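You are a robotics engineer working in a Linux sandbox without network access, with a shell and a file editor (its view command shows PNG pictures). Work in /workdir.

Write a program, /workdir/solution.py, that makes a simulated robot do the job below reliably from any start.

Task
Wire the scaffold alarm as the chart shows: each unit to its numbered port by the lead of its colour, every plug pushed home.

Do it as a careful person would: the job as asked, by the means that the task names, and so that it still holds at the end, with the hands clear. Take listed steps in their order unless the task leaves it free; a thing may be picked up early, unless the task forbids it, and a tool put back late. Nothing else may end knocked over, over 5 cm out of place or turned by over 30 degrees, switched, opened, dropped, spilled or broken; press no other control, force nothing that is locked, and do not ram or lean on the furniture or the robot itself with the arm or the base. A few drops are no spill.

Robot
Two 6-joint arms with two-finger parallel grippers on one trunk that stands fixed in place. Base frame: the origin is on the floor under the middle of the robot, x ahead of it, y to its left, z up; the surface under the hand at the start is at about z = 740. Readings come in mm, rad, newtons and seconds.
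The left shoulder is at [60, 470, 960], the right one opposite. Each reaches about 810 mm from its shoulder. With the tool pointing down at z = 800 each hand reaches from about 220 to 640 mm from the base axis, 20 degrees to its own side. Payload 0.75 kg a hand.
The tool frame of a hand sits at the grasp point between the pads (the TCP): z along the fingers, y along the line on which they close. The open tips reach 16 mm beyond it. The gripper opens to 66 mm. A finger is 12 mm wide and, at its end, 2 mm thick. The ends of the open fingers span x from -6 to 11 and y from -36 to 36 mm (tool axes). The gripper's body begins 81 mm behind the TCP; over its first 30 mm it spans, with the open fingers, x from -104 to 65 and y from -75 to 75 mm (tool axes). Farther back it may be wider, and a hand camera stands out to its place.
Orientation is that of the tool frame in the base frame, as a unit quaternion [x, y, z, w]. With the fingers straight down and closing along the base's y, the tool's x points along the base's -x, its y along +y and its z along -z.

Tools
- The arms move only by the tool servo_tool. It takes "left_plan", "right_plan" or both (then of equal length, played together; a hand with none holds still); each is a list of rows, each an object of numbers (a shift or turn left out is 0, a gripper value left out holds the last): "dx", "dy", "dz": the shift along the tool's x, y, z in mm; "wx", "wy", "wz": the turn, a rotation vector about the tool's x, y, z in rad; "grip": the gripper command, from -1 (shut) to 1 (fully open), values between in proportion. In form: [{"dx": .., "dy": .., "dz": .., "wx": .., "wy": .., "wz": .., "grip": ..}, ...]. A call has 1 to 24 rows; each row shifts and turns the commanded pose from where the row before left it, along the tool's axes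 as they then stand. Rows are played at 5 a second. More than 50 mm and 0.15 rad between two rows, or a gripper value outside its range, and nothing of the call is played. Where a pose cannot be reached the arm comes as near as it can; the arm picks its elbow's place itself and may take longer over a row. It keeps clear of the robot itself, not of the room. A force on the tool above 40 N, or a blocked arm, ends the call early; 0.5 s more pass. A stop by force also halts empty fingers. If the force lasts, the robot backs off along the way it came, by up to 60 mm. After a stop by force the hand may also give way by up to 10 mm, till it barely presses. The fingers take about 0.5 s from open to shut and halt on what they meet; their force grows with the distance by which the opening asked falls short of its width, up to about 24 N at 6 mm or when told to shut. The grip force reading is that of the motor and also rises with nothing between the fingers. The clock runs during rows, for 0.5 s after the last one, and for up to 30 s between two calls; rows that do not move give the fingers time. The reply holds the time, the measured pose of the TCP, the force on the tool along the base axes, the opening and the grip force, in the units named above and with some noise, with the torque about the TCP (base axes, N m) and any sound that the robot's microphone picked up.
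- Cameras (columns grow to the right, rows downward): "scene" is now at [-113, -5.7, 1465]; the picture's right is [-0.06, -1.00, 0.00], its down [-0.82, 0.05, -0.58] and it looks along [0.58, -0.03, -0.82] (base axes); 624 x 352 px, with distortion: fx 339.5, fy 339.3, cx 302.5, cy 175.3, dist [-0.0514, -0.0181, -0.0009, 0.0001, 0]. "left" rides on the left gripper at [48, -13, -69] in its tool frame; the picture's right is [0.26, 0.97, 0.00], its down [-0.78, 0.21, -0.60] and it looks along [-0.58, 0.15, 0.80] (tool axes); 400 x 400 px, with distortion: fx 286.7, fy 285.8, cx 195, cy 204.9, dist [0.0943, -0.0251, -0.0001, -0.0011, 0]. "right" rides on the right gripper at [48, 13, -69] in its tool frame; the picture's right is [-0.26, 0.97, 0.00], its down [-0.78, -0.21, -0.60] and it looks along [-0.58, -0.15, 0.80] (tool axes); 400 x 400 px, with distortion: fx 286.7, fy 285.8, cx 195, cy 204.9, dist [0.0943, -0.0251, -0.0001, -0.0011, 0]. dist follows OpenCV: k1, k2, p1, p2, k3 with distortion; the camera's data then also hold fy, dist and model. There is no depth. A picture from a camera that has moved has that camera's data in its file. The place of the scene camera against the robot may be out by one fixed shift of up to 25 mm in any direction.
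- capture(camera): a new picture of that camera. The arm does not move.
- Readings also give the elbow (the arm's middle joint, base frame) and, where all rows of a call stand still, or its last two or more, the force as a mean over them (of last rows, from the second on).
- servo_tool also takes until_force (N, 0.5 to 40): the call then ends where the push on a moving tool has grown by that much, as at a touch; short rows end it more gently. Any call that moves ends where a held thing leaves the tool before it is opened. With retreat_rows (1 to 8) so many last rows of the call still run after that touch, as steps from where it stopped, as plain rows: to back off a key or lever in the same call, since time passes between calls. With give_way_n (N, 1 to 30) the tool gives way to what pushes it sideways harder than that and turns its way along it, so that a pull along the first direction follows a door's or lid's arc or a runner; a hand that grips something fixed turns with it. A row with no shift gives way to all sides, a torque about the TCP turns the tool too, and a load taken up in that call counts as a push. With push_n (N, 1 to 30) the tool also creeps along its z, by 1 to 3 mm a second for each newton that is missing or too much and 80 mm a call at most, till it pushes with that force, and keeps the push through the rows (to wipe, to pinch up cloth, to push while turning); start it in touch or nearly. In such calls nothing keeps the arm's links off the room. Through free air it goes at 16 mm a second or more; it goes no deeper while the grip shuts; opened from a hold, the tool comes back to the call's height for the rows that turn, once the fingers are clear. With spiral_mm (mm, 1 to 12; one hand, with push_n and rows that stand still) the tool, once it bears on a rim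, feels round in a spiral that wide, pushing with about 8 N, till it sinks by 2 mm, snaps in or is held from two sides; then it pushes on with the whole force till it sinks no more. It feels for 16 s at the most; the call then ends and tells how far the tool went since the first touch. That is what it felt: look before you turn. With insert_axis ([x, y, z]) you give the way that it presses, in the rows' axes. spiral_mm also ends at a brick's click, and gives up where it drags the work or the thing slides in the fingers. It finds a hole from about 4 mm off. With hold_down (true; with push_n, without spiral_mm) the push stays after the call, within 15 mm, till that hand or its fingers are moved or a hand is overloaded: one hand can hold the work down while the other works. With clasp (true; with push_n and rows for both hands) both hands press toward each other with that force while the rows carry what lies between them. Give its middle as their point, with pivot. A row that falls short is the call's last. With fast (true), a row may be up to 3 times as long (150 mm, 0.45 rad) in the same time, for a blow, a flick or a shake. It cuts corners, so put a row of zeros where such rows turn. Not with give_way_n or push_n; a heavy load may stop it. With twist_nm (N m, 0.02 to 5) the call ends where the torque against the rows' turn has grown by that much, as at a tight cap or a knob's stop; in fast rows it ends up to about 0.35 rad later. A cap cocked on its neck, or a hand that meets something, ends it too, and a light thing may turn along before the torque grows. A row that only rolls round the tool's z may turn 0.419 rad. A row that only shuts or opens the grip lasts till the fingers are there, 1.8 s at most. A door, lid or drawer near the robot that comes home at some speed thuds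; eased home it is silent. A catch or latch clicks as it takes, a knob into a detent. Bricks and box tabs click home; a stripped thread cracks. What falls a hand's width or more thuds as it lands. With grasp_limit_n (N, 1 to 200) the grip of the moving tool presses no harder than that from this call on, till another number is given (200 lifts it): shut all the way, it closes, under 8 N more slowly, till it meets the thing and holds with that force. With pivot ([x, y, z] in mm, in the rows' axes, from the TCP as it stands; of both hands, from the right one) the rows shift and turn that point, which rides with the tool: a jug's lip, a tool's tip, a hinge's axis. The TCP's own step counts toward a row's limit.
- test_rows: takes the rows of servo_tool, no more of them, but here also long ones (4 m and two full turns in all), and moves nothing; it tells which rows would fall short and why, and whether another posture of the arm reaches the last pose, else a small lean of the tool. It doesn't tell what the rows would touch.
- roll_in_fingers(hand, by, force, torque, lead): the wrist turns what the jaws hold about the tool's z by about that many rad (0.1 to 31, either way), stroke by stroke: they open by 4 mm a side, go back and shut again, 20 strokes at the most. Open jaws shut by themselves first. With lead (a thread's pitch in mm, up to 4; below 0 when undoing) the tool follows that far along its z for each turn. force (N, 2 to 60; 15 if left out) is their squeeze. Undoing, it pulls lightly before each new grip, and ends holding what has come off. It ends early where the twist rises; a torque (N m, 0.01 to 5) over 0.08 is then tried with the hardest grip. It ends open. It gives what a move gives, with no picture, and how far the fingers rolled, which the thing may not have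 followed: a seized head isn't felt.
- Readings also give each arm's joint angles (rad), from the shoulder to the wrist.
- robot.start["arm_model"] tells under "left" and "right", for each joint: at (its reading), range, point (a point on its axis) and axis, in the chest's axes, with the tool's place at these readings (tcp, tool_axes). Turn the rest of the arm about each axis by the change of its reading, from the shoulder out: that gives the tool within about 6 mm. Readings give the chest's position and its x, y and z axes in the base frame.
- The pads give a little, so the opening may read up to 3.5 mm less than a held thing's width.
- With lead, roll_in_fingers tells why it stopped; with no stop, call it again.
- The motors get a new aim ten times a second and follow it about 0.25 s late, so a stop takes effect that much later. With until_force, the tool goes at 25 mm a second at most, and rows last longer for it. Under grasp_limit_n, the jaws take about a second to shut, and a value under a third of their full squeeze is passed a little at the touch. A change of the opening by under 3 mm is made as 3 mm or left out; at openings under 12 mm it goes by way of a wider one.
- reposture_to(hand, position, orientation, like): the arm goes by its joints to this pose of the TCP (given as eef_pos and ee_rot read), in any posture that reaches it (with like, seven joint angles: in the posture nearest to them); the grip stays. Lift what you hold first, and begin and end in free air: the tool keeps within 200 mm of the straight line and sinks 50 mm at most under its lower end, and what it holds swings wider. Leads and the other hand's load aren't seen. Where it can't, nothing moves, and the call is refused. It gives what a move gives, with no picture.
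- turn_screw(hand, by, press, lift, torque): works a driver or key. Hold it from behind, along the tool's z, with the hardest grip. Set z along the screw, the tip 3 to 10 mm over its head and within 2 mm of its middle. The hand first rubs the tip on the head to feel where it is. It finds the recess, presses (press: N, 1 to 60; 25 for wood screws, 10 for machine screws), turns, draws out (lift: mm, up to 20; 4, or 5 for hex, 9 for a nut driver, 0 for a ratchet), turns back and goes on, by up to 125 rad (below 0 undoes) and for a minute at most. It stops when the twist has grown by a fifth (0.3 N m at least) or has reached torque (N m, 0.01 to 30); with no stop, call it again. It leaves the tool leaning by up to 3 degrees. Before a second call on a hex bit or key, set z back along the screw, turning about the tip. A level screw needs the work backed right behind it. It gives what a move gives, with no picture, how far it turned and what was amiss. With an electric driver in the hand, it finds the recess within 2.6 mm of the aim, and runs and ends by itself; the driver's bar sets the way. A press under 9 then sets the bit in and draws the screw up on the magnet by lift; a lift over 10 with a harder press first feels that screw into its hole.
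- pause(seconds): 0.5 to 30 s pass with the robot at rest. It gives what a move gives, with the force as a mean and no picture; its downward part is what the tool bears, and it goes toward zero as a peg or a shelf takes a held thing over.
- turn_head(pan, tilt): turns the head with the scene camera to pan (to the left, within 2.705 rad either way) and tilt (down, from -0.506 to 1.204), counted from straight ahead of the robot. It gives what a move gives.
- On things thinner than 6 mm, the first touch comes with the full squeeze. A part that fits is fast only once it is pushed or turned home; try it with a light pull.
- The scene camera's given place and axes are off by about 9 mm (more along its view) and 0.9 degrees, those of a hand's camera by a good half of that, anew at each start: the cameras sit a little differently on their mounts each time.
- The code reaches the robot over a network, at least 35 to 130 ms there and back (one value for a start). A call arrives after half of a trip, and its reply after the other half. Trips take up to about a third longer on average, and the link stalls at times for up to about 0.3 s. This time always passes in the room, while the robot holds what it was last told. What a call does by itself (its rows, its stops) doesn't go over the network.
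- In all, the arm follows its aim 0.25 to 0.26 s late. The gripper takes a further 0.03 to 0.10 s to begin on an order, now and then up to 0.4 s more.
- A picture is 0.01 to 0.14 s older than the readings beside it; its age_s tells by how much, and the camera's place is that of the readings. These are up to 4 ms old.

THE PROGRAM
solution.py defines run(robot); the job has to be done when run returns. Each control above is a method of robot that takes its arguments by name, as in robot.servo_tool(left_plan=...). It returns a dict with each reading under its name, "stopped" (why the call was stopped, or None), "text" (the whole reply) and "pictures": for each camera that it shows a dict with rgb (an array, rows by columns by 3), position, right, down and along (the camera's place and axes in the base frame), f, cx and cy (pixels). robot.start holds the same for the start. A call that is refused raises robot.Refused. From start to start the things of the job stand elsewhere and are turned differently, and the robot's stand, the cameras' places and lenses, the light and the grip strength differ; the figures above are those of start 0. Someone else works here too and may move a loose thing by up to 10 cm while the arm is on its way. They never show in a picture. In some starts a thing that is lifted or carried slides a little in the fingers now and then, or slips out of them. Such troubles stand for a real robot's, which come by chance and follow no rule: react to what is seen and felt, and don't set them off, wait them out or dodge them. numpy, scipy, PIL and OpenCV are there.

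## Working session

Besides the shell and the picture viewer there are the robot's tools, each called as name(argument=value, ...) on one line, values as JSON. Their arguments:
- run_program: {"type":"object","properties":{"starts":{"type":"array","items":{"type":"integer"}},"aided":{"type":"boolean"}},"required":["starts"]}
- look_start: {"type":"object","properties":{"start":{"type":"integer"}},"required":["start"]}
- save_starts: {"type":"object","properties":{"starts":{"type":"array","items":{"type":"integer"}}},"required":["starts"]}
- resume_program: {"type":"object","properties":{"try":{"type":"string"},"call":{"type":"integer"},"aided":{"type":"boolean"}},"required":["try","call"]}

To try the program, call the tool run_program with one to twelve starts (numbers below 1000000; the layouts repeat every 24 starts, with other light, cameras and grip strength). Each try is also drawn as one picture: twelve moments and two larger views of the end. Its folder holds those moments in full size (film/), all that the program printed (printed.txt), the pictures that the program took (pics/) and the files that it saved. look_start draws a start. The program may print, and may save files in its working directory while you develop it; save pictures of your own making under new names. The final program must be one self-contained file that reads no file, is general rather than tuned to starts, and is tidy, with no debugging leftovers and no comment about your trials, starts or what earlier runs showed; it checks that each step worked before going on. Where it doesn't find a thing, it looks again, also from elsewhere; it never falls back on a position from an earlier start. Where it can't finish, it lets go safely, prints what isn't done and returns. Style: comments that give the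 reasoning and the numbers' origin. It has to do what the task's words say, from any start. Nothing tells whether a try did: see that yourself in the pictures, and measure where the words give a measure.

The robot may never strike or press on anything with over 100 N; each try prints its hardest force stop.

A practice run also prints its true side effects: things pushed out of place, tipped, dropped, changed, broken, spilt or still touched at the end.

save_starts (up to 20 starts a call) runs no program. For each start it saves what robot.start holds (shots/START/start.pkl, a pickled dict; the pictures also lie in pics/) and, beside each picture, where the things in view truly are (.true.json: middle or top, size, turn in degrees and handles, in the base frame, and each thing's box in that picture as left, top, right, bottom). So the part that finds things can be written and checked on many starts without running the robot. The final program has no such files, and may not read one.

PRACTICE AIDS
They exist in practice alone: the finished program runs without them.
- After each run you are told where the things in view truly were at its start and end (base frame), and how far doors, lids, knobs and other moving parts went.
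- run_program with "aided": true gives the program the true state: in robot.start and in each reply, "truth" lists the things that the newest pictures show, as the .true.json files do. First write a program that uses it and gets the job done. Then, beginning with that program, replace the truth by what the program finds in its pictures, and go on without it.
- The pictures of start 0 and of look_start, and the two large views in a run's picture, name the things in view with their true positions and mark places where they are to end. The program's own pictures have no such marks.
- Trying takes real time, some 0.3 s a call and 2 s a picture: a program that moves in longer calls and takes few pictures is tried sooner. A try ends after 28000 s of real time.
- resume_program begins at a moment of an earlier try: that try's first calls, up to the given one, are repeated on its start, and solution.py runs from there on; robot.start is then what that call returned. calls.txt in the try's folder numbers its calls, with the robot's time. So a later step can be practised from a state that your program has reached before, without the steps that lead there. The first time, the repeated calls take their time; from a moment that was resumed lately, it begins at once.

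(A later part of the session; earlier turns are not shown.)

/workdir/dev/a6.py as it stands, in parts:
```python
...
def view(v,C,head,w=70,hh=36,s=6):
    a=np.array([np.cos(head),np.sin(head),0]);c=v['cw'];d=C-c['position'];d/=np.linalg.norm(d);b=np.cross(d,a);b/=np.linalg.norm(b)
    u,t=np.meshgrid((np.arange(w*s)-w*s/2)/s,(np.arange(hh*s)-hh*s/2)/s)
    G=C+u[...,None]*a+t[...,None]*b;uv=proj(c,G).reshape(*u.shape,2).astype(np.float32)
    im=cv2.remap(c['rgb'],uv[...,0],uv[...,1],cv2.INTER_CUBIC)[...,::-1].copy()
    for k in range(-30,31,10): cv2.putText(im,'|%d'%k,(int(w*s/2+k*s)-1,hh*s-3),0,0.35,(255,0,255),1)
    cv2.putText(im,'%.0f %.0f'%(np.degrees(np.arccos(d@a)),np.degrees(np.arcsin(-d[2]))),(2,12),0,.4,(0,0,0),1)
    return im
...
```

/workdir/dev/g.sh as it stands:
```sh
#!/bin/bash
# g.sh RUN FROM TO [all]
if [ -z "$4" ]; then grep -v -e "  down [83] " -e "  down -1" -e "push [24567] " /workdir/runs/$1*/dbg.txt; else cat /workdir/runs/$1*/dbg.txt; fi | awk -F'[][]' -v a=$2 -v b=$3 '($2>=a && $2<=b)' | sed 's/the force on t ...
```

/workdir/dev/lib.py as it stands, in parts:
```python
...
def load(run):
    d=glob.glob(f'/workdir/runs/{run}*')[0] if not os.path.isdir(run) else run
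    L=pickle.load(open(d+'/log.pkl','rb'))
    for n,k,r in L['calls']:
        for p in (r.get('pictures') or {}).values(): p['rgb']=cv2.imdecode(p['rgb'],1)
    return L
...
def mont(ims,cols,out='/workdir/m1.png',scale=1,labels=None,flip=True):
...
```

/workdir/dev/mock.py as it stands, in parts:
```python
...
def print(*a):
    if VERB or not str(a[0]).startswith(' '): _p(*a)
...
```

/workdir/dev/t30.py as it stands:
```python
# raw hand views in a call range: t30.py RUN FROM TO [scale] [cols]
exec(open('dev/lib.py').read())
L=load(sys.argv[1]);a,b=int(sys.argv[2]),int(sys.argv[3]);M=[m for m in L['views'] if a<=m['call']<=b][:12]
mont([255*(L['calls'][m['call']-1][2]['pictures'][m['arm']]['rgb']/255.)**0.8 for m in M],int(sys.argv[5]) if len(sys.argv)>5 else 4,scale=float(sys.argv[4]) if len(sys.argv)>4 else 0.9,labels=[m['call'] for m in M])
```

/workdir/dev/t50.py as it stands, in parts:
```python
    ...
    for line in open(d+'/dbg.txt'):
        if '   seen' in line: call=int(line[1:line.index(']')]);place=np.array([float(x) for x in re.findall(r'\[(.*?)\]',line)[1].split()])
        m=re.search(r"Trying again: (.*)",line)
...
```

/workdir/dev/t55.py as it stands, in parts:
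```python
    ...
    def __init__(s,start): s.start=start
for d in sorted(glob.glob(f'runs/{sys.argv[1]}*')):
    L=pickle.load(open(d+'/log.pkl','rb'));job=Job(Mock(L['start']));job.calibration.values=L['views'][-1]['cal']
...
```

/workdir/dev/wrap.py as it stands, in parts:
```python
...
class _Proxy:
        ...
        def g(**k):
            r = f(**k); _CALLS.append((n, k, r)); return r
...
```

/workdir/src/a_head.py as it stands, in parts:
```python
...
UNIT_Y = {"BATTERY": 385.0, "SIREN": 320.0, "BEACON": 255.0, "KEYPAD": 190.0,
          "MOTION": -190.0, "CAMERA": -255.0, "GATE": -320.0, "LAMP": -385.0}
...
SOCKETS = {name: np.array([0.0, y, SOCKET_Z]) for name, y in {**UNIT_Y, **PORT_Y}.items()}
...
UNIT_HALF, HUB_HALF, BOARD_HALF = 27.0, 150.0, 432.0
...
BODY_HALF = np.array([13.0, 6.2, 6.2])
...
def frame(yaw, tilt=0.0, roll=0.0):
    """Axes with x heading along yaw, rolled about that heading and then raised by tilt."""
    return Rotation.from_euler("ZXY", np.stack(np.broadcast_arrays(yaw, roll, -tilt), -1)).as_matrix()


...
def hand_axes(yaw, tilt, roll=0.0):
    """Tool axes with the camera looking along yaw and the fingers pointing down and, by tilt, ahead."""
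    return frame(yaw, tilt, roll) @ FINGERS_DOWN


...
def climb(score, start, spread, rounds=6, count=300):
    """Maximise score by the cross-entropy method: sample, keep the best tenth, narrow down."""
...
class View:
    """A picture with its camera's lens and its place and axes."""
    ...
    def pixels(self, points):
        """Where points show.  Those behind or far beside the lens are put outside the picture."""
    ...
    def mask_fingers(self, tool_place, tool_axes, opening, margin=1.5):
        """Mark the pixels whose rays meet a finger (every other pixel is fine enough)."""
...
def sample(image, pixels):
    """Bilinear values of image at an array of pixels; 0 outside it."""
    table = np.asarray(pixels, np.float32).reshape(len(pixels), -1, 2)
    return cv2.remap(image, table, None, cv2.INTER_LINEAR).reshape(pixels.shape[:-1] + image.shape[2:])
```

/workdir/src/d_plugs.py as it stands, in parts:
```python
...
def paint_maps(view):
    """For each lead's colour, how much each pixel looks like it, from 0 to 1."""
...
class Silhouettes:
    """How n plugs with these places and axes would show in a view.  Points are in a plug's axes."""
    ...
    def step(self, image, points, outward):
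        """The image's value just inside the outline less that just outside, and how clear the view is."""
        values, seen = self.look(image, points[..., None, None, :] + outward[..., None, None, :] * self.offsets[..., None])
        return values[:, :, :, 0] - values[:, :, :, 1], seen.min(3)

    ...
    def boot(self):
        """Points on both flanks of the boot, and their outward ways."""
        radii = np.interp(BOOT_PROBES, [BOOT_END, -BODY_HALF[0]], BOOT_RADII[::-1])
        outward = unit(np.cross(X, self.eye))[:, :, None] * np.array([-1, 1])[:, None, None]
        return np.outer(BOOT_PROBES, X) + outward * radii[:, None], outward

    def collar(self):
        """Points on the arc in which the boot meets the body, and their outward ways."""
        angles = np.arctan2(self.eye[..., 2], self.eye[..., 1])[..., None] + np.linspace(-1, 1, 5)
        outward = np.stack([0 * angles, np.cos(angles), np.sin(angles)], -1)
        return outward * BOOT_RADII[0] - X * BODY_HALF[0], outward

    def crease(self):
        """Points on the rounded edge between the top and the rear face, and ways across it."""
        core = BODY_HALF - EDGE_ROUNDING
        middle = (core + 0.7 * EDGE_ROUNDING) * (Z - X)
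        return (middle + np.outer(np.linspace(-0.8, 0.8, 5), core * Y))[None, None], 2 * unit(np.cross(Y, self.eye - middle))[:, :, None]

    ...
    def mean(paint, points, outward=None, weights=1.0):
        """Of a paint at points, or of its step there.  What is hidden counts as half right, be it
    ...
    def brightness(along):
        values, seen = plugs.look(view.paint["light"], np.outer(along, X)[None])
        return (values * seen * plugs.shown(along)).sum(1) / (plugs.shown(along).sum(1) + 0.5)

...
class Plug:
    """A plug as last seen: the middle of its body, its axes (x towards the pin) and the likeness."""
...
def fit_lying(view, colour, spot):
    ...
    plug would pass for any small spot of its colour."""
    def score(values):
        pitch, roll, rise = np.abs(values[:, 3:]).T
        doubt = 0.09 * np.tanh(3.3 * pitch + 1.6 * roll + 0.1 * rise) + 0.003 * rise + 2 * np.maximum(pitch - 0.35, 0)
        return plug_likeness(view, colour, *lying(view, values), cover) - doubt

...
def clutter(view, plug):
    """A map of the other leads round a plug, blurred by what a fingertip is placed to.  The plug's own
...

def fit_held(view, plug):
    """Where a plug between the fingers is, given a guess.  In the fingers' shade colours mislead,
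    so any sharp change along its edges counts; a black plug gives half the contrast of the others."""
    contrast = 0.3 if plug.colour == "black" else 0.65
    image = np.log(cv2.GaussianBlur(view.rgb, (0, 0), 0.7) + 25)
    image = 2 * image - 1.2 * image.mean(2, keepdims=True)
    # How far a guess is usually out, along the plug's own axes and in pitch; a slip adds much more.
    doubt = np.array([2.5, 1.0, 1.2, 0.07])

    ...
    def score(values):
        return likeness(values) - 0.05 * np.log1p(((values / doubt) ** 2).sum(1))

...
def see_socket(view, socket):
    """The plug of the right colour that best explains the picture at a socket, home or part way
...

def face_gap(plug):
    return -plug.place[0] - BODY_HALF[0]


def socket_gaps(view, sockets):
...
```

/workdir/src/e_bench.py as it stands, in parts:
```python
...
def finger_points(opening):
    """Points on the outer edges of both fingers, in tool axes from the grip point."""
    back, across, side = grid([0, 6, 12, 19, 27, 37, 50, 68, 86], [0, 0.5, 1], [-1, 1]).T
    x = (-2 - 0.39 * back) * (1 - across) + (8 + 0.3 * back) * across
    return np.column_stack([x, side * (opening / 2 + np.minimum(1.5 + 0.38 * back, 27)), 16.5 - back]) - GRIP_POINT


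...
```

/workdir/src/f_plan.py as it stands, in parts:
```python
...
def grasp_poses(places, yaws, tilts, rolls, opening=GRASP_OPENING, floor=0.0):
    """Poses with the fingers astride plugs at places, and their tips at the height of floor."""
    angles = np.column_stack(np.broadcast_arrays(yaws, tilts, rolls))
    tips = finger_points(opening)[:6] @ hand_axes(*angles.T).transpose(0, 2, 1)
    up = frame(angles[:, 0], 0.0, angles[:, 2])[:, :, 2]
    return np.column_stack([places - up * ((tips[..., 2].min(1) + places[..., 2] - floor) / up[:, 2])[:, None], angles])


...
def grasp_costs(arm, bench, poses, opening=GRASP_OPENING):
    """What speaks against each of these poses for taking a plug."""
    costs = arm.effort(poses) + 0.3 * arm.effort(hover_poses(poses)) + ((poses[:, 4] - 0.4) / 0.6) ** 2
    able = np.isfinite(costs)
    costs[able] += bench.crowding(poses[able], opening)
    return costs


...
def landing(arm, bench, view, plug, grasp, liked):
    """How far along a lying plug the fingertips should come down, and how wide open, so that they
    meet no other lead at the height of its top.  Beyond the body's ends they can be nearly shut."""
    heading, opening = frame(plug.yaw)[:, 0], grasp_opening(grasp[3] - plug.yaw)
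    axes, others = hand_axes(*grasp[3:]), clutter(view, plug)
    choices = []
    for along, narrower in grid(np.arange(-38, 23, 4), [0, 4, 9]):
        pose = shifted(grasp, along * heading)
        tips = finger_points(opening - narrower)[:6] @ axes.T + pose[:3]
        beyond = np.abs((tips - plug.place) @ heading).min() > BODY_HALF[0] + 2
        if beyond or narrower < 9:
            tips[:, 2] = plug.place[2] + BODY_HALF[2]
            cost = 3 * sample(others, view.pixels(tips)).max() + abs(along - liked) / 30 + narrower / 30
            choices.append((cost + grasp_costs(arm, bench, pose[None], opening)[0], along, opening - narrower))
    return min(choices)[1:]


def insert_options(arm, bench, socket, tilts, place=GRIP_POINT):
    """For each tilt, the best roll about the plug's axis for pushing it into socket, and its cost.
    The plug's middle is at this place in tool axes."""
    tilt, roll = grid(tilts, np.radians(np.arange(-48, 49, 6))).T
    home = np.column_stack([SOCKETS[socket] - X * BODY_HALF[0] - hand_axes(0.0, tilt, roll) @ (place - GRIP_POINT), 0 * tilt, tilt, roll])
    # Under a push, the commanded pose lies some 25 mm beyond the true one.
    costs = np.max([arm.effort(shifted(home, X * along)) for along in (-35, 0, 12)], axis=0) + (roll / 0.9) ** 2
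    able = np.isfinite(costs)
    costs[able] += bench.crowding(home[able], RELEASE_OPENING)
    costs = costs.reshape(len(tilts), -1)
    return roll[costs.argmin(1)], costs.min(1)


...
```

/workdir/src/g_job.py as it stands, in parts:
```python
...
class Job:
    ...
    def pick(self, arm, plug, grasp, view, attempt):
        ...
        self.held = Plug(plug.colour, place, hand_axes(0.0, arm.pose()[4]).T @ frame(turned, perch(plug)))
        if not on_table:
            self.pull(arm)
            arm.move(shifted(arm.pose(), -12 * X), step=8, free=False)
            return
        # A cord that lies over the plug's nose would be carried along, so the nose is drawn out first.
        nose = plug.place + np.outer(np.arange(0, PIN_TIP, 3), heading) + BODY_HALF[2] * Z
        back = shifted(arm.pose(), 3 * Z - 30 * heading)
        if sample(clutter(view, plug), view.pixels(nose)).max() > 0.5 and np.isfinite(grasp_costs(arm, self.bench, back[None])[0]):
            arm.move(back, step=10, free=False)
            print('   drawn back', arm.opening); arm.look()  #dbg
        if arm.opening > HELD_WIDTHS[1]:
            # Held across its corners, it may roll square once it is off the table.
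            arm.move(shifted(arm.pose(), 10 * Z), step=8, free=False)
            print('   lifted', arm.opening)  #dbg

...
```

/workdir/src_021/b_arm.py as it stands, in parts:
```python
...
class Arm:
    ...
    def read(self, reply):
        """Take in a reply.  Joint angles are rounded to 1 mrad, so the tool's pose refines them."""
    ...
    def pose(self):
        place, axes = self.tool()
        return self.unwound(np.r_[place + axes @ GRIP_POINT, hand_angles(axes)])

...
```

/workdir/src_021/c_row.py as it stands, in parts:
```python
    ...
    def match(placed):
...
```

View /workdir/m1.png

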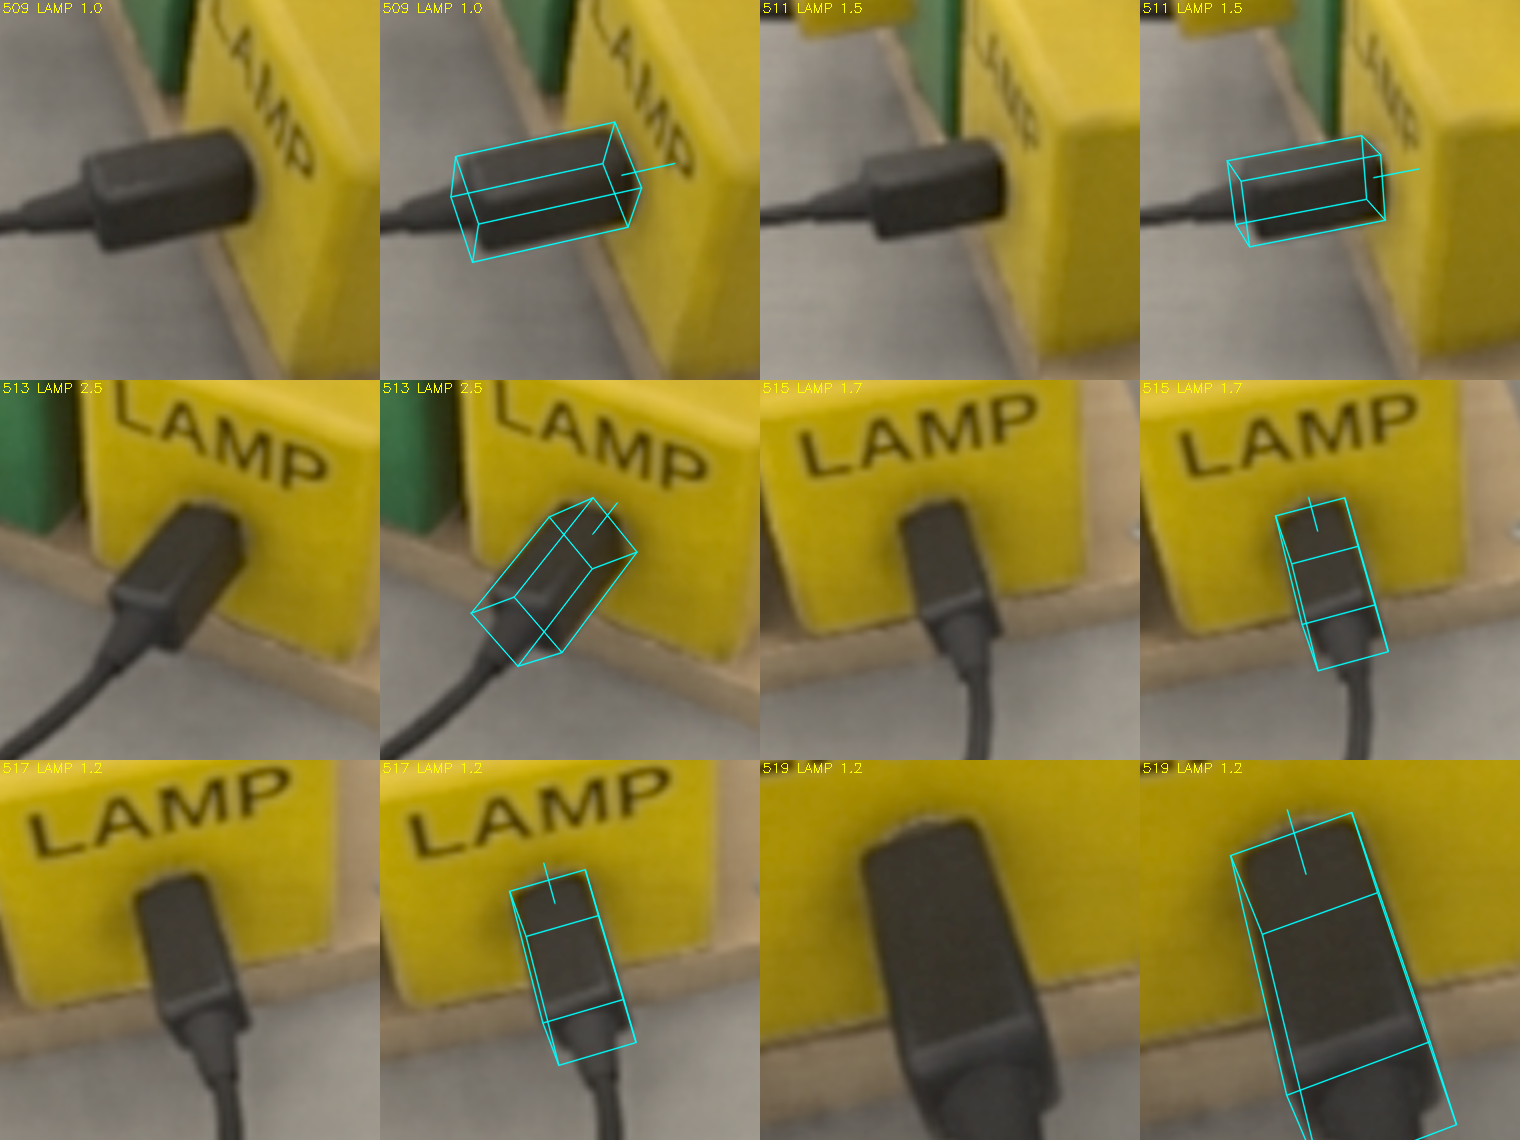

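```bash
cd /workdir && ls runs | tr '\n' ' '; grep -h inspect runs/014*/dbg.txt | head -30 | tr '\n' ';' | cut -c1-900
cat > dev/mkinsp.py <<'E'
exec(open('dev/lib.py').read())
import re
D=[]
for d in sorted(glob.glob('runs/01[46]*')+glob.glob('runs/021*')):
    calls={}
    for l in open(d+'/dbg.txt'):
        if m:=re.match(r'\[(\d+)\]\s+inspect (port \d|[A-Z]+)',l): calls.setdefault(int(m[1]),[]).append(m[2])
    if not calls: continue
    L=load(d)
    for m in L['views']:
        if m['call'] in calls: D.append(dict(run=d[5:],m=m,pic=L['calls'][m['call']-1][2]['pictures'][m['arm']],sockets=calls[m['call']]))
pickle.dump(D,open('dev/insp.pkl','wb'));print(len(D))
E
python3 dev/mkinsp.py
```

```text
003_start9 004_start9 005_start9 006_start9 007_start9 008_start9 009_start25 009_start33 009_start42 009_start47 010_start16 010_start28 010_start30 010_start39 010_start42 010_start47 011_start39 012_start39 013_start108 013_start112 013_start114 013_start118 013_start120 013_start121 013_start123 013_start127 014_start112 015_start112 016_start145 016_start146 016_start150 016_start162 016_start163 016_start166 017_start166 018_start166 019_start166 020_start145 021_start241 021_start243 021_start244 021_start247 021_start258 021_start259 021_start262 021_start263 [514]    inspect GATE 0.92 -1.2;[514]    inspect LAMP 0.92 -0.4;[514]    inspect CAMERA 1.01 -1.6;[516]    inspect port 8 0.97 -1.0;[516]    inspect port 6 0.96 -0.9;[516]    inspect port 7 1.02 -1.2;[516]    inspect MOTION 1.0 -1.0;[518]    inspect port 4 0.94 -0.8;[518]    inspect port 2 0.85 -0.9;[518]    inspect port 3 0.67 -0.6;[518]    inspect port 5 0.95 -0.3;[521]    inspect KEYPAD 0.92 -1.6;[521]    inspect BEACON 0.94 -1.1;[521]    inspect port 1 0.82 0.3;[523]    inspect BATTERY 0.94 -0.5;[523]    inspect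 SIREN 0.88 0.2;
133
```

```bash
cd /workdir && python3 - <<'E'
p='src/d_plugs.py';s=open(p).read()
old=s[s.index('def fit_held(view, plug):'):s.index('    def score(values):\n        return likeness(values) - 0.05')]
new='''def edge_image(view):
    """The picture in a form in which a step tells the ratio of two colours, more than of their brightness."""
    image = np.log(cv2.GaussianBlur(view.rgb, (0, 0), 0.7) + 25)
    return 2 * image - 1.2 * image.mean(2, keepdims=True)


def edge_likeness(view, image, colour, places, axes):
    """How well plugs at n places and axes explain the edges in that image, whatever their colours.
    A black plug gives half the contrast of the others."""
    plugs, contrast = Silhouettes(view, places, axes), 0.3 if colour == "black" else 0.65

    def edges(points, outward):
        return np.tanh(np.linalg.norm(plugs.step(image, points, outward)[0].mean(2), axis=-1) / contrast) @ [0.65, 0.35]

    points, outward, shares = plugs.body()
    shares = np.minimum(shares, 5.0)
    body = (edges(points, outward) * shares).sum(1) / shares.sum(1)
    return 0.53 * body + 0.12 * edges(*plugs.boot()).mean(1) + 0.17 * edges(*plugs.collar())[:, 0] + 0.18 * edges(*plugs.crease())[:, 0]


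def fit_held(view, plug):
    """Where a plug between the fingers is, given a guess.  In the fingers' shade colours mislead,
    so it is found by its edges."""
    image = edge_image(view)
    # How far a guess is usually out, along the plug's own axes and in pitch; a slip adds much more.
    doubt = np.array([2.5, 1.0, 1.2, 0.07])

    def placed(values):
        return plug.place + values[:, :3] @ plug.axes.T, plug.axes @ frame(0.0, values[:, 3])

    def likeness(values):
        return edge_likeness(view, image, plug.colour, *placed(values))

'''
s=s.replace(old,new)
open(p,'w').write(s)
E
cat > dev/t56.py <<'E'
exec(open('dev/lib.py').read())
D=pickle.load(open('dev/insp.pkl','rb'))
def refine(view,image,plug,mode):
    def placed(v): return plug.place+v[:,:3],plug.axes@frame(0.,0.,v[:,3])
    def body(places,axes):
        P=Silhouettes(view,places,axes);pts,out,sh=P.body()
        st=P.step(image,pts,out)[0]
        e=np.tanh(np.linalg.norm(st.mean(2),axis=-1)/(2.0 if mode==1 else 1.0))@[1,0.]
        return (e*np.minimum(sh,5)).sum(1)/np.minimum(sh,5).sum(1)
    f=(lambda v:edge_likeness(view,image,plug.colour,*placed(v))) if mode==0 else (lambda v:body(*placed(v)))
    b,_=climb(lambda v:f(v)-0.005*(v[:,:3]**2).sum(1),np.zeros(4),[1,.4,.4,.05],6,150)
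    return face_gap(plug)-b[0]
R=[]
for i,d in enumerate(D):
    m=d['m'];v=View(d['pic'],m['place'],m['axes']);v.mask_fingers(*m['tool'],m['opening']);v.paint=paint_maps(v);im=edge_image(v)
    lin=cv2.GaussianBlur(v.rgb,(0,0),0.7)/60
    for s in d['sockets']:
        p=see_socket(v,s)
        if p: R.append((i,d['run'],m['call'],s,p.likeness,abs(np.degrees(m['pose'][3])),face_gap(p),refine(v,im,p,0),refine(v,im,p,1),refine(v,lin,p,1)))
pickle.dump(R,open('/tmp/insp_r.pkl','wb'))
E
python3 dev/t56.py; cat > dev/t57.py <<'E'
exec(open('dev/lib.py').read())
R=pickle.load(open('/tmp/insp_r.pkl','rb'))
G={}
for r in R:
    o=[q[6:] for q in R if q[0]==r[0] and q is not r and q[4]>.62]
    lev=np.median(o+[(0,)*len(r[6:])]*(len(o)<2),axis=0);g=np.array(r[6:])-lev
    if r[1].startswith('014') and r[3]=='port 1' : print('proud',r[1:4],g)
    elif r[4]>.48:
        G.setdefault(r[3],[]).append(g)
        if g[1:].max()>1.2 and r[3]!='LAMP': print(r[1:4],round(float(r[4]),2),round(r[5]),g)
for s in SOCKETS: g=np.array(G[s]);print(f'{s:8s}',len(g),np.median(g,0),g.std(0),g.max(0))
E
python3 dev/t57.py
```

```text
proud ('014_start112', 521, 'port 1') [1.65 2.07 2.   1.69]
('016_start145', 540, 'port 4') 0.94 90 [2.21 2.25 2.34 1.86]
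('016_start145', 540, 'port 6') 0.93 90 [0.88 0.92 1.18 1.36]
('016_start145', 542, 'port 4') 0.96 90 [2.26 2.43 2.44 3.21]
('016_start145', 544, 'port 4') 0.87 45 [1.62 1.74 1.58 1.84]
('016_start145', 546, 'port 1') 0.67 0 [1.53 1.59 1.3  1.47]
('016_start145', 546, 'port 4') 0.82 0 [1.79 1.89 1.72 1.81]
('016_start145', 549, 'port 6') 0.91 90 [0.8  1.44 1.23 1.16]
('016_start145', 549, 'port 8') 0.83 90 [0.29 1.37 0.7  0.91]
('016_start145', 610, 'port 6') 0.9 90 [1.13 1.59 1.36 1.09]
('016_start145', 610, 'port 8') 0.83 90 [0.35 1.41 0.83 0.87]
('016_start150', 554, 'port 4') 0.97 90 [2.15 1.75 1.92 1.44]
('016_start150', 559, 'port 4') 0.97 90 [1.45 1.49 1.26 0.98]
('016_start150', 722, 'port 4') 0.93 90 [4.5  4.51 4.84 4.86]
('016_start150', 724, 'port 4') 0.93 90 [4.55 4.37 4.24 5.25]
('016_start150', 726, 'port 4') 0.94 90 [4.74 4.89 5.06 4.97]
('016_start150', 728, 'port 4') 0.85 45 [2.51 2.93 2.93 3.22]
('016_start150', 730, 'port 5') 0.82 0 [0.9  1.3  1.03 1.05]
('016_start150', 730, 'port 4') 0.78 0 [ 1.5   2.58  1.52 -0.05]
('016_start162', 911, 'port 7') 1.05 90 [0.66 0.84 1.18 1.28]
('021_start247', 643, 'port 8') 0.91 90 [0.7  1.51 0.81 0.98]
('021_start259', 654, 'port 8') 0.86 90 [0.95 1.29 1.18 1.15]
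('021_start263', 538, 'port 2') 0.73 90 [0.61 1.25 0.74 0.51]
BATTERY  24 [-0.28 -0.18 -0.16 -0.25] [0.38 0.29 0.25 0.3 ] [0.2  0.19 0.19 0.38]
SIREN    33 [-0.03 -0.43 -0.5  -0.12] [0.44 0.29 0.33 0.33] [ 0.83  0.29 -0.01  0.32]
BEACON   37 [0.01 0.13 0.18 0.02] [0.41 0.42 0.49 0.39] [1.29 1.08 1.   0.78]
KEYPAD   31 [-0.1  -0.03 -0.14 -0.01] [0.33 0.38 0.4  0.41] [0.52 0.46 0.5  0.82]
MOTION   29 [-0.01 -0.25 -0.2  -0.14] [0.25 0.3  0.3  0.5 ] [0.5  0.38 0.33 0.72]
CAMERA   44 [-0.31 -0.38 -0.24 -0.48] [0.35 0.32 0.3  0.42] [0.52 0.33 0.13 0.21]
GATE     48 [-0.4  -0.35 -0.28 -0.4 ] [0.46 0.34 0.41 0.3 ] [0.34 0.37 0.26 0.42]
LAMP     41 [0.84 0.98 0.3  0.51] [0.75 0.57 0.48 0.4 ] [2.6  1.9  1.38 1.18]
port 1   39 [-0.05 -0.    0.22  0.13] [0.43 0.46 0.46 0.46] [1.53 1.59 1.3  1.47]
port 2   45 [ 0.05  0.16  0.29 -0.03] [0.44 0.48 0.48 0.41] [0.82 1.25 1.02 0.83]
port 3   47 [ 0.03 -0.07 -0.17  0.15] [0.27 0.29 0.41 0.41] [0.87 0.53 0.79 0.95]
port 4   41 [0.14 0.01 0.07 0.06] [1.35 1.42 1.4  1.56] [4.74 4.89 5.06 5.25]
port 5   41 [0.06 0.21 0.16 0.08] [0.42 0.44 0.42 0.44] [1.08 1.3  1.03 1.05]
port 6   50 [-0.01  0.16  0.27  0.02] [0.5  0.55 0.55 0.57] [1.13 1.59 1.36 1.36]
port 7   42 [-0.06 -0.1  -0.11 -0.18] [0.29 0.39 0.42 0.5 ] [0.97 1.02 1.18 1.28]
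port 8   43 [0.25 0.53 0.31 0.62] [0.38 0.56 0.37 0.36] [1.63 1.51 1.18 1.15]
```

```bash
cd /workdir && python3 - <<'E'
p='src/d_plugs.py';s=open(p).read();o=open('src_021/d_plugs.py').read()
end='    def score(values):\n        return likeness(values) - 0.05'
s=s.replace(s[s.index('def edge_image(view):'):s.index(end)],o[o.index('def fit_held(view, plug):'):o.index(end)])
s=s.replace('''def face_gap(plug):
    return -plug.place[0] - BODY_HALF[0]
''','''def face_gap(plug):
    """The lamp's bright yellow bleeds into its black plug, which therefore seems 0.8 mm farther out."""
    return -plug.place[0] - BODY_HALF[0] - 0.8 * (abs(plug.place[1] - UNIT_Y["LAMP"]) < UNIT_HALF)
''')
open(p,'w').write(s)
E
cat > dev/t58.py <<'E'
# landing choices on all hover views of runs: t58.py RUNPREFIX
exec(open('dev/lib.py').read())
import re
class Mock:
    def __init__(s,start): s.start=start
ims=[];lab=[];n=0
for d in sorted(glob.glob(f'runs/{sys.argv[1]}*')):
    L=load(d);job=Job(Mock(L['start']));job.calibration.values=L['views'][-1]['cal'];V={m['call']:m for m in L['views']};last=None
    for line in open(d+'/dbg.txt'):
        if 'PLUG' in line: col=line.split()[2];g=np.radians([float(x) for x in re.findall(r'\[(.*?)\]',line)[2].split()])
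        if '   seen' in line:
            call=int(line[1:line.index(']')]);place=np.array([float(x) for x in re.findall(r'\[(.*?)\]',line)[1].split()]);yaw=np.radians(float(line.split(']')[2].split()[0]))
            if place[2]>25: continue
            m=V[call];v=View(L['calls'][call-1][2]['pictures'][m['arm']],m['place'],m['axes']);v.mask_fingers(*m['tool'],m['opening']);v.paint=paint_maps(v)
            plug=Plug(col,place,frame(yaw));arm=job.arms[m['arm']=='right'];grasp=grasp_poses(place,g[:1],g[1:2],g[2:])[0]
            a,o=landing(arm,job.bench,v,plug,grasp,-2);n+=1;h=frame(yaw)[:,0]
            nose=sample(clutter(v,plug),v.pixels(place+np.outer(np.arange(0,22,3),h)+6.2*Z)).max()
            if (a!=-2 or o<20 or nose>.5) and not (last is not None and np.linalg.norm(last-place)<8):
                last=place
                im=(255*(v.rgb/255)**0.8).astype(np.uint8).copy();tips=finger_points(o)[:6]@hand_axes(*grasp[3:]).T+grasp[:3]+a*h;tips[:,2]=place[2]+6.2
                for q in v.pixels(tips): cv2.circle(im,tuple(np.int32(q).tolist()),2,(0,255,255),-1)
                u=v.pixels(place[None])[0].astype(int)+90;ims.append(cv2.copyMakeBorder(im,90,90,90,90,0)[u[1]-90:u[1]+90,u[0]-90:u[0]+90]);lab.append(f"{d[-3:]} {call} {col[:3]} {a:.0f} {o:.0f}"+' N'*int(nose>.5))
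print(n,len(ims));mont(ims[:48],8,labels=lab)
E
python3 dev/t58.py 021
```

```text
157 25
```

View /workdir/m1.png

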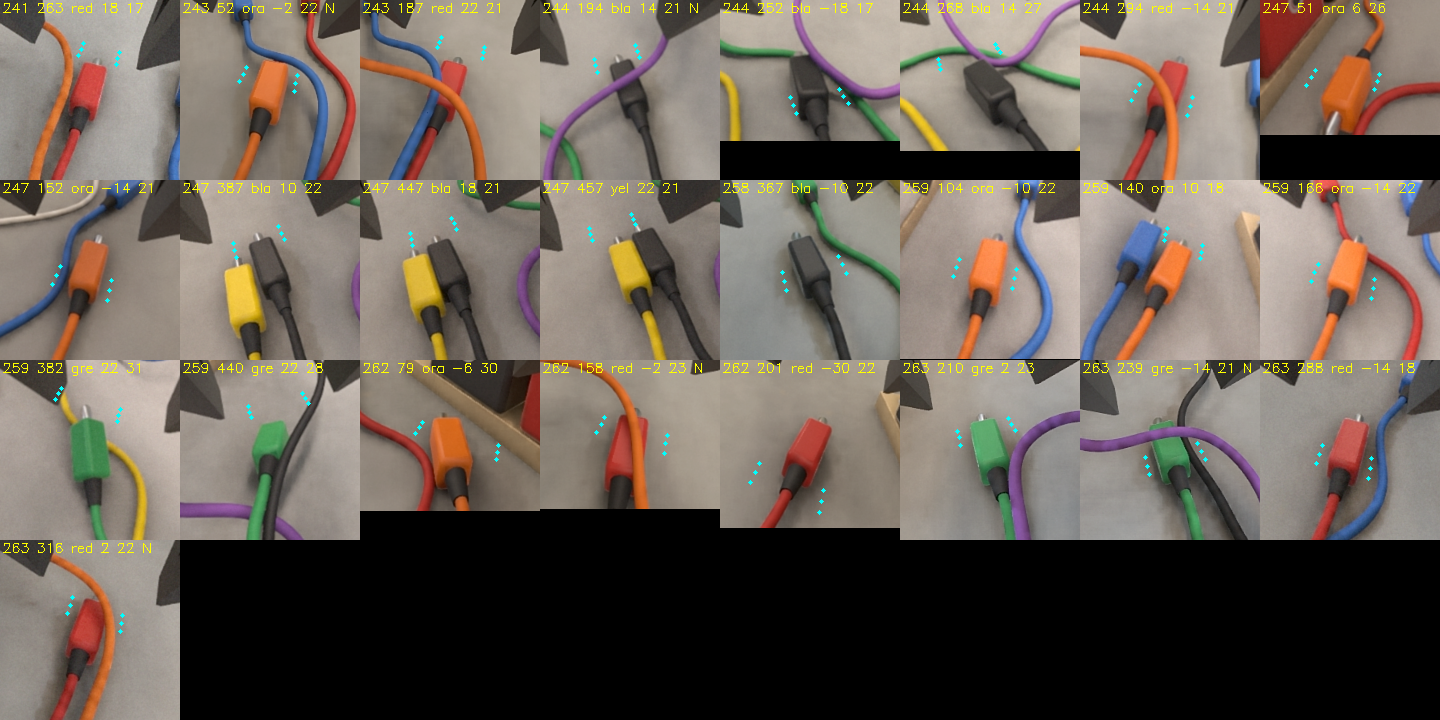

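```bash
cd /workdir && python3 - <<'E'
p='src/f_plan.py';s=open(p).read()
old=s[s.index('        if beyond or narrower < 9:'):s.index('def insert_options(')]
new='''        if (beyond or narrower < 9) and np.isfinite(grasp_costs(arm, bench, pose[None], opening)[0]):
            tips[:, 2] = plug.place[2] + BODY_HALF[2]
            choices.append((3 * sample(others, view.pixels(tips)).max() + (abs(along - liked) + narrower) / 30, along, opening - narrower))
    return min(choices, default=(0, 0, opening))[1:]


'''
s=s.replace(old,new)
open(p,'w').write(s)
p='src/g_job.py';s=open(p).read()
s=s.replace('''        if sample(clutter(view, plug), view.pixels(nose)).max() > 0.5 and np.isfinite(grasp_costs(arm, self.bench, back[None])[0]):''','''        covered = along <= 2 and sample(clutter(view, plug), view.pixels(nose)).max() > 0.5
        if covered and np.isfinite(grasp_costs(arm, self.bench, back[None])[0]):''')
open(p,'w').write(s)
E
python3 dev/snap.py 021_start247 383 "job.connect('black')
job.connect('black') if job.bench.open_sockets('black') else 0
raise Failed('end')"; dev/g.sh 021_start247 378 388; dev/g.sh 021_start244 186 196
```

```text
1947 solution.py
[383] cpu 76 pics 53
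[378]    work 18 0 [   5.5 -384.7   36.4] [-29.  -4.   3.]  
[379]    work 22 7 [   9.7 -384.8   36.7] [-29.  -6.  -2.] snap 
[380]    work 22 0 [   9.8 -384.9   36.6] [-30.  -4.  -1.] snap 
[381]    home [ 23. -24.]
[385]    search black [-211.  -141.3    1.6] 0.62 [([-185.0, -107.0], 91, 0.9)]
[385] PLUG black port 8 [-185. -107.    7.] 91 0.9 right cost 0.43 ytr [91. 24.  8.]
[387]    seen [-186.5 -108.4    8.2] 89 0.8 [0.13 0.1  0.99]
[186]    work 18 0 [   6.7 -384.    35.9] [-24.  -2.   1.] snap 
[187]    work 18 0 [   7.6 -383.9   35.8] [-29.  -3.   2.] snap 
[188]    home [ 27. -30.]
[192]    search black [-76.  -87.7   1.6] 0.62 [([-111.0, -116.0], 79, 0.74)]
[192] PLUG black port 8 [-111. -116.    6.] 79 0.74 right cost 0.47 ytr [79. 24.  8.]
[194]    seen [-111.6 -115.8    7.1] 79 0.77 [0.06 0.03 1.  ]
```

resume_program(try="021_start247", call=383)

```text
start 247: the program ran to its end; ended at 783 s after 119 calls; force stops 1, the hardest at 40 N; side effects: none; picture: runs/022_start247/film.png
truly, at the start (base frame, mm): red lead middle [419.0, 248.0, 743.0]; red plug middle [476.0, 421.0, 746.0], turned -24.0 degrees; red plug middle [385.0, 69.0, 746.0], turned -5.0 degrees; white lead middle [283.0, 279.0, 743.0]; white plug middle [279.0, 460.0, 746.0], turned -48.0 degrees; white plug middle [291.0, 97.0, 746.0], turned -52.0 degrees; orange lead middle [471.0, 154.0, 743.0]; orange plug middle [469.0, 336.0, 746.0], turned -51.0 degrees; orange plug middle [472.0, -28.0, 746.0], turned -45.0 degrees; blue lead middle [327.0, 219.0, 743.0]; blue plug middle [311.0, 400.0, 746.0], turned -41.0 degrees; blue plug middle [339.0, 38.0, 746.0], turned -48.0 degrees; green lead middle [352.0, -288.0, 743.0]; green plug middle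 [352.0, -106.0, 746.0], turned -45.0 degrees; green plug middle [351.0, -469.0, 746.0], turned -48.0 degrees; purple lead middle [427.0, -242.0, 743.0]
truly, at the end (base frame, mm): red lead middle [416.0, 251.0, 756.0]; red plug middle [486.0, 384.0, 776.0], turned 92.0 degrees; red plug middle [487.0, 126.0, 776.0], turned 96.0 degrees; white lead middle [283.0, 279.0, 743.0]; white plug middle [279.0, 460.0, 746.0], turned -49.0 degrees; white plug middle [291.0, 97.0, 746.0], turned -56.0 degrees; orange lead middle [407.0, 168.0, 760.0]; orange plug middle [487.0, 255.0, 776.0], turned 102.0 degrees; orange plug middle [486.0, 90.0, 776.0], turned -4.0 degrees; blue lead middle [403.0, 81.0, 759.0]; blue plug middle [487.0, 190.0, 775.0], turned 73.0 degrees; blue plug middle [487.0, -18.0, 776.0], turned 90.0 degrees; green lead middle [402.0, -90.0, 762.0]; green plug middle [487.0, 18.0, 776.0], turned 89.0 degrees; green plug middle [487.0, -190.0, 776.0], turned 104.0 degrees; purple lead middle [397.0, -170.0, 757.0]
[19] Trying again: the black plug sits badly in the fingers
[114] Trying again: the black plug didn't go into port 8
[118] Giving up: end
[119] Not done: white into SIREN, white into port 3, yellow into GATE, yellow into port 6, black into port 8
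[119] cpu 16 pics 15
```

```bash
cd /workdir && dev/g.sh 022 0 50 all; python3 dev/t30.py 022 0 60 0.9 4
```

```text
[2]    search black [-211.  -141.3    1.6] 0.62 [([-185.0, -107.0], 90, 0.82)]
[2] PLUG black port 8 [-185. -107.    7.] 90 0.82 right cost 0.44 ytr [90. 24.  8.]
[4]    seen [-186.2 -107.5    7.4] 90 0.79 [-0.01  0.14  0.99]
[5]    landing 10.0 21.0
[7]    above 17 [ 0.3 -0.2 16.2]
[8]    down 8 [0.4 0.1 8.4] 1
[9]    down 3 [1.2 0.2 6.3] 3
[10]    down -1 [ 4.4 -0.8  4.6] 6
[12]    slid in [ 1.8 -1.7  6.8] [ 8.  8. -4.]
[14]    down 2 [ 2.  -2.7  6.1] 11
[16]    width 12.2 F [0. 1. 0.]
[19]    held 12.0 pin [ 1.1 -0.1 -0.7] pitch -2 0.73 grip [ 2.6  0.1 10.1]
[19] Trying again: the black plug sits badly in the fingers
[21]    put down [-166. -164.    9.]
[25]    search black [-166.3 -163.6    0. ] 0.62 [([-166.0, -163.0], 16, 0.83)]
[25] PLUG black port 8 [-166. -163.    6.] 16 0.83 right cost 0.77 ytr [16. 24. -8.]
[27]    seen [-167.9 -162.     9.1] 21 0.77 [0.25 0.02 0.97]
[28]    landing -10.0 21.0
[30]    above 17 [-0.8  1.1 16.9]
[31]    down 8 [-0.   0.9  9. ] 0
[32]    down 3 [-0.7  0.3  4. ] 0
[33]    down -1 [-0.2  0.2  1.7] 9
[36]    slid in [ 0.1 -0.5  5.2] [-5. -5.  5.]
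[38]    down 2 [-0.2 -0.2  2.7] 0
[39]    down -1 [-0.2  0.5  2. ] 8
[41]    width 11.8 F [-0.  3. -0.]
[43]    held 11.8 pin [-0.1 -0.5  1.3] pitch 2 0.52 grip [-5.8  0.5  2.8]
[46]    near (0, 0) [-2.4  0.3 -0.1] slant 0
[47]    work 0 0 [  -2.  -124.6   33.4] [-13. -10.   4.]  
[48]    work 3 0 [  -1.9 -124.    32.6] [-19. -11.   3.]  
[49]    work 7 0 [  -1.7 -123.9   32.5] [-26. -12.   7.]  
[50]    missed [21.  0.]
```

View /workdir/m1.png

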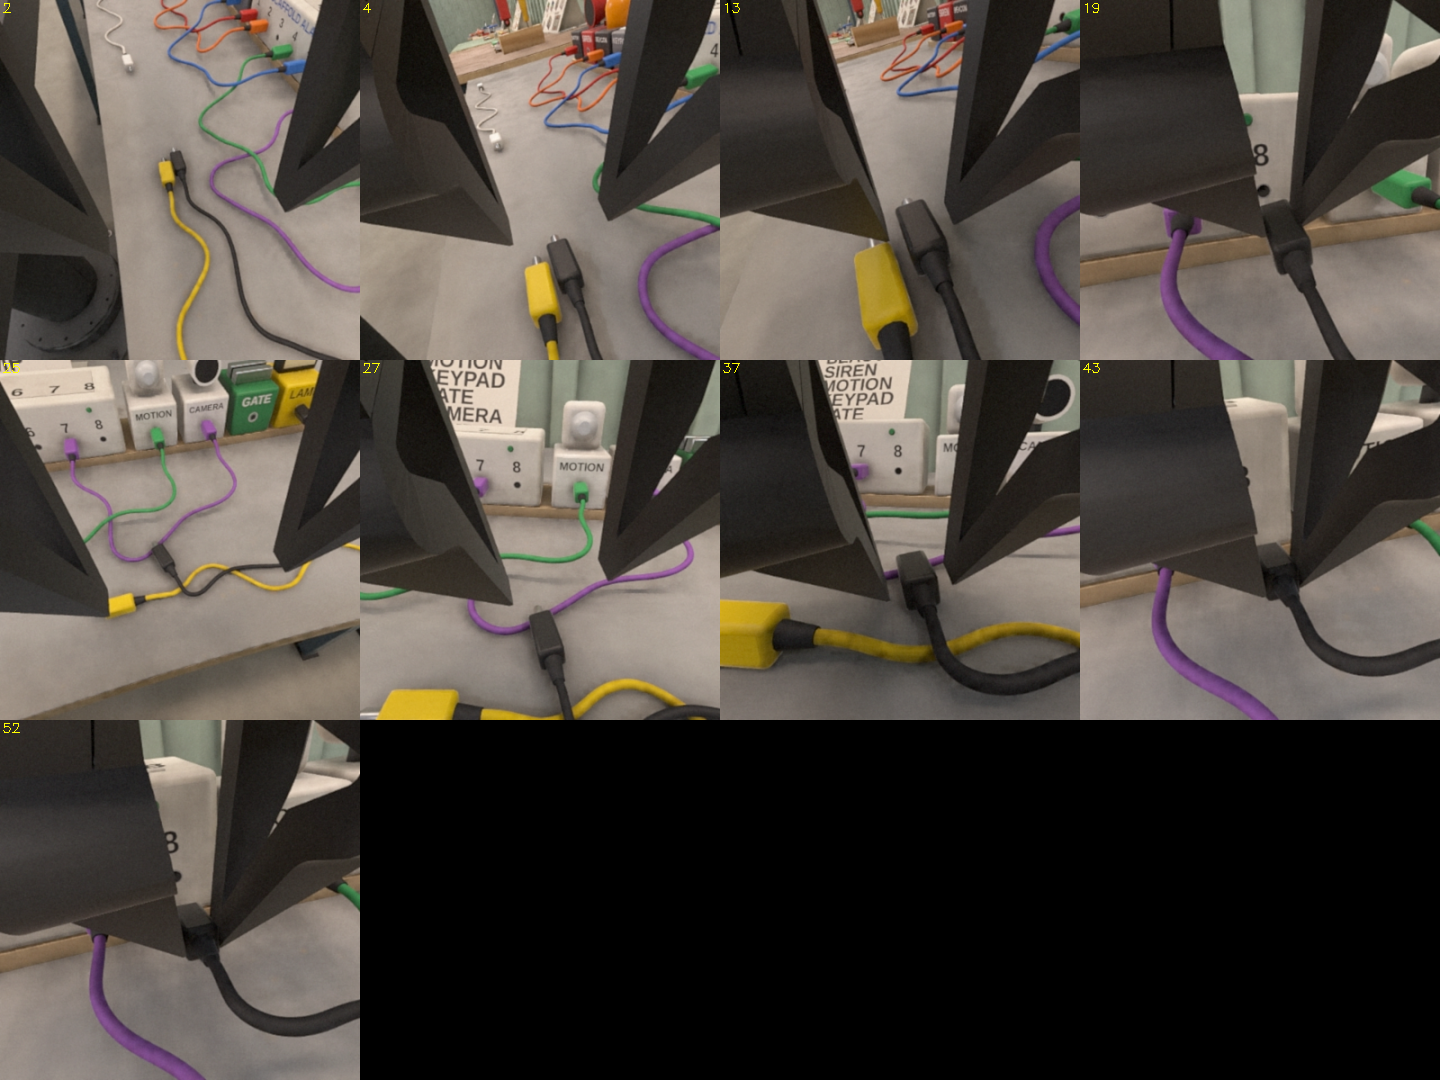

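```bash
cd /workdir && dev/g.sh 022 50 119 | grep -e held -e near -e missed -e "work 7" -e slid -e jammed| cut -c1-100; cat dev/t26.py; python3 dev/t26.py 022 '(19,43,52,61,70)'
```

```text
[50]    missed [21.  0.]
[52]    held 11.8 pin [ 0.5 -0.1  0.3] pitch 1 0.54 grip [-6.3  0.5  2.7]
[55]    near (0, 2) [-2.6 -0.6  1. ] slant 0
[58]    work 7 0 [  -1.1 -124.5   34.9] [-27. -11.   6.]  
[59]    missed [21.  0.]
[61]    held 11.8 pin [-0.  -0.   0.1] pitch 0 0.56 grip [-6.2  0.6  2.7]
[64]    near (0, -2) [-2.2  0.3 -2.4] slant 0
[67]    work 7 0 [  -1.2 -123.8   31.5] [-24. -12.   4.]  
[68]    missed [20.  0.]
[70]    held 11.8 pin [0.  0.  0.2] pitch 1 0.58 grip [-6.2  0.6  2.9]
[73]    near (2, 0) [-2.6  2.2 -0.2] slant 0
[76]    work 7 0 [  -1.  -122.2   34.2] [-24. -12.   4.]  
[77]    missed [20.  0.]
[79]    held 11.8 pin [ 0.2 -0.2  0.1] pitch 0 0.56 grip [-6.4  0.8  2.7]
[82]    near (-2, 0) [-2.2 -0.8  0.2] slant 0
[85]    work 7 0 [  -0.8 -124.8   34.4] [-26. -13.   5.]  
[86]    missed [20.  0.]
[88]    held 11.8 pin [-0.1  0.2 -0.1] pitch 0 0.55 grip [-6.3  0.6  2.8]
[91]    near (0, 0) [-2.3  0.1  0.9] slant 0
[94]    work 7 0 [  -1.  -123.6   34.1] [-26. -13.   7.]  
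[95]    missed [20.  0.]
[97]    held 11.8 pin [-0.  0. -0.] pitch 0 0.56 grip [-6.2  0.5  3. ]
[100]    near (0, 4.2) [-2.1  0.9  4.6] slant 0
[103]    work 7 0 [  -1.  -123.5   38.3] [-25. -13.   5.]  
[104]    missed [20.  0.]
[106]    held 11.8 pin [ 0.1  0.  -0. ] pitch 0 0.56 grip [-6.3  0.5  3.1]
[109]    near (0, -4.2) [-2.3  0.5 -4.5] slant 0
[112]    work 7 0 [  -0.9 -124.5   29.5] [-24. -11.   4.]  
[113]    missed [20.  0.]
# held views with overlay: t26.py RUN 'calls'
exec(open('dev/lib.py').read())
L=load(sys.argv[1]);V=views(L);want=eval(sys.argv[2]);ims=[];lab=[]
for v in V:
    m=v.meta
    if 'held' in m and m['call'] in want:
        P,R=m['tool'];c,p,a=m['held']
        im=cv2.resize(np.clip(v.rgb,0,255).astype(np.uint8),None,fx=3,fy=3,interpolation=cv2.INTER_CUBIC)
        im=(255*(im/255.)**0.7).astype(np.uint8)
        raw=im.copy()
        draw(im,v,P+R@p,R@a,(0,255,255),3);ims+=[raw[200:800,380:780],im[200:800,380:780]];lab+=[f"{c} {m['call']}",'']
mont(ims,min(len(ims),6),scale=0.65,labels=lab)
```

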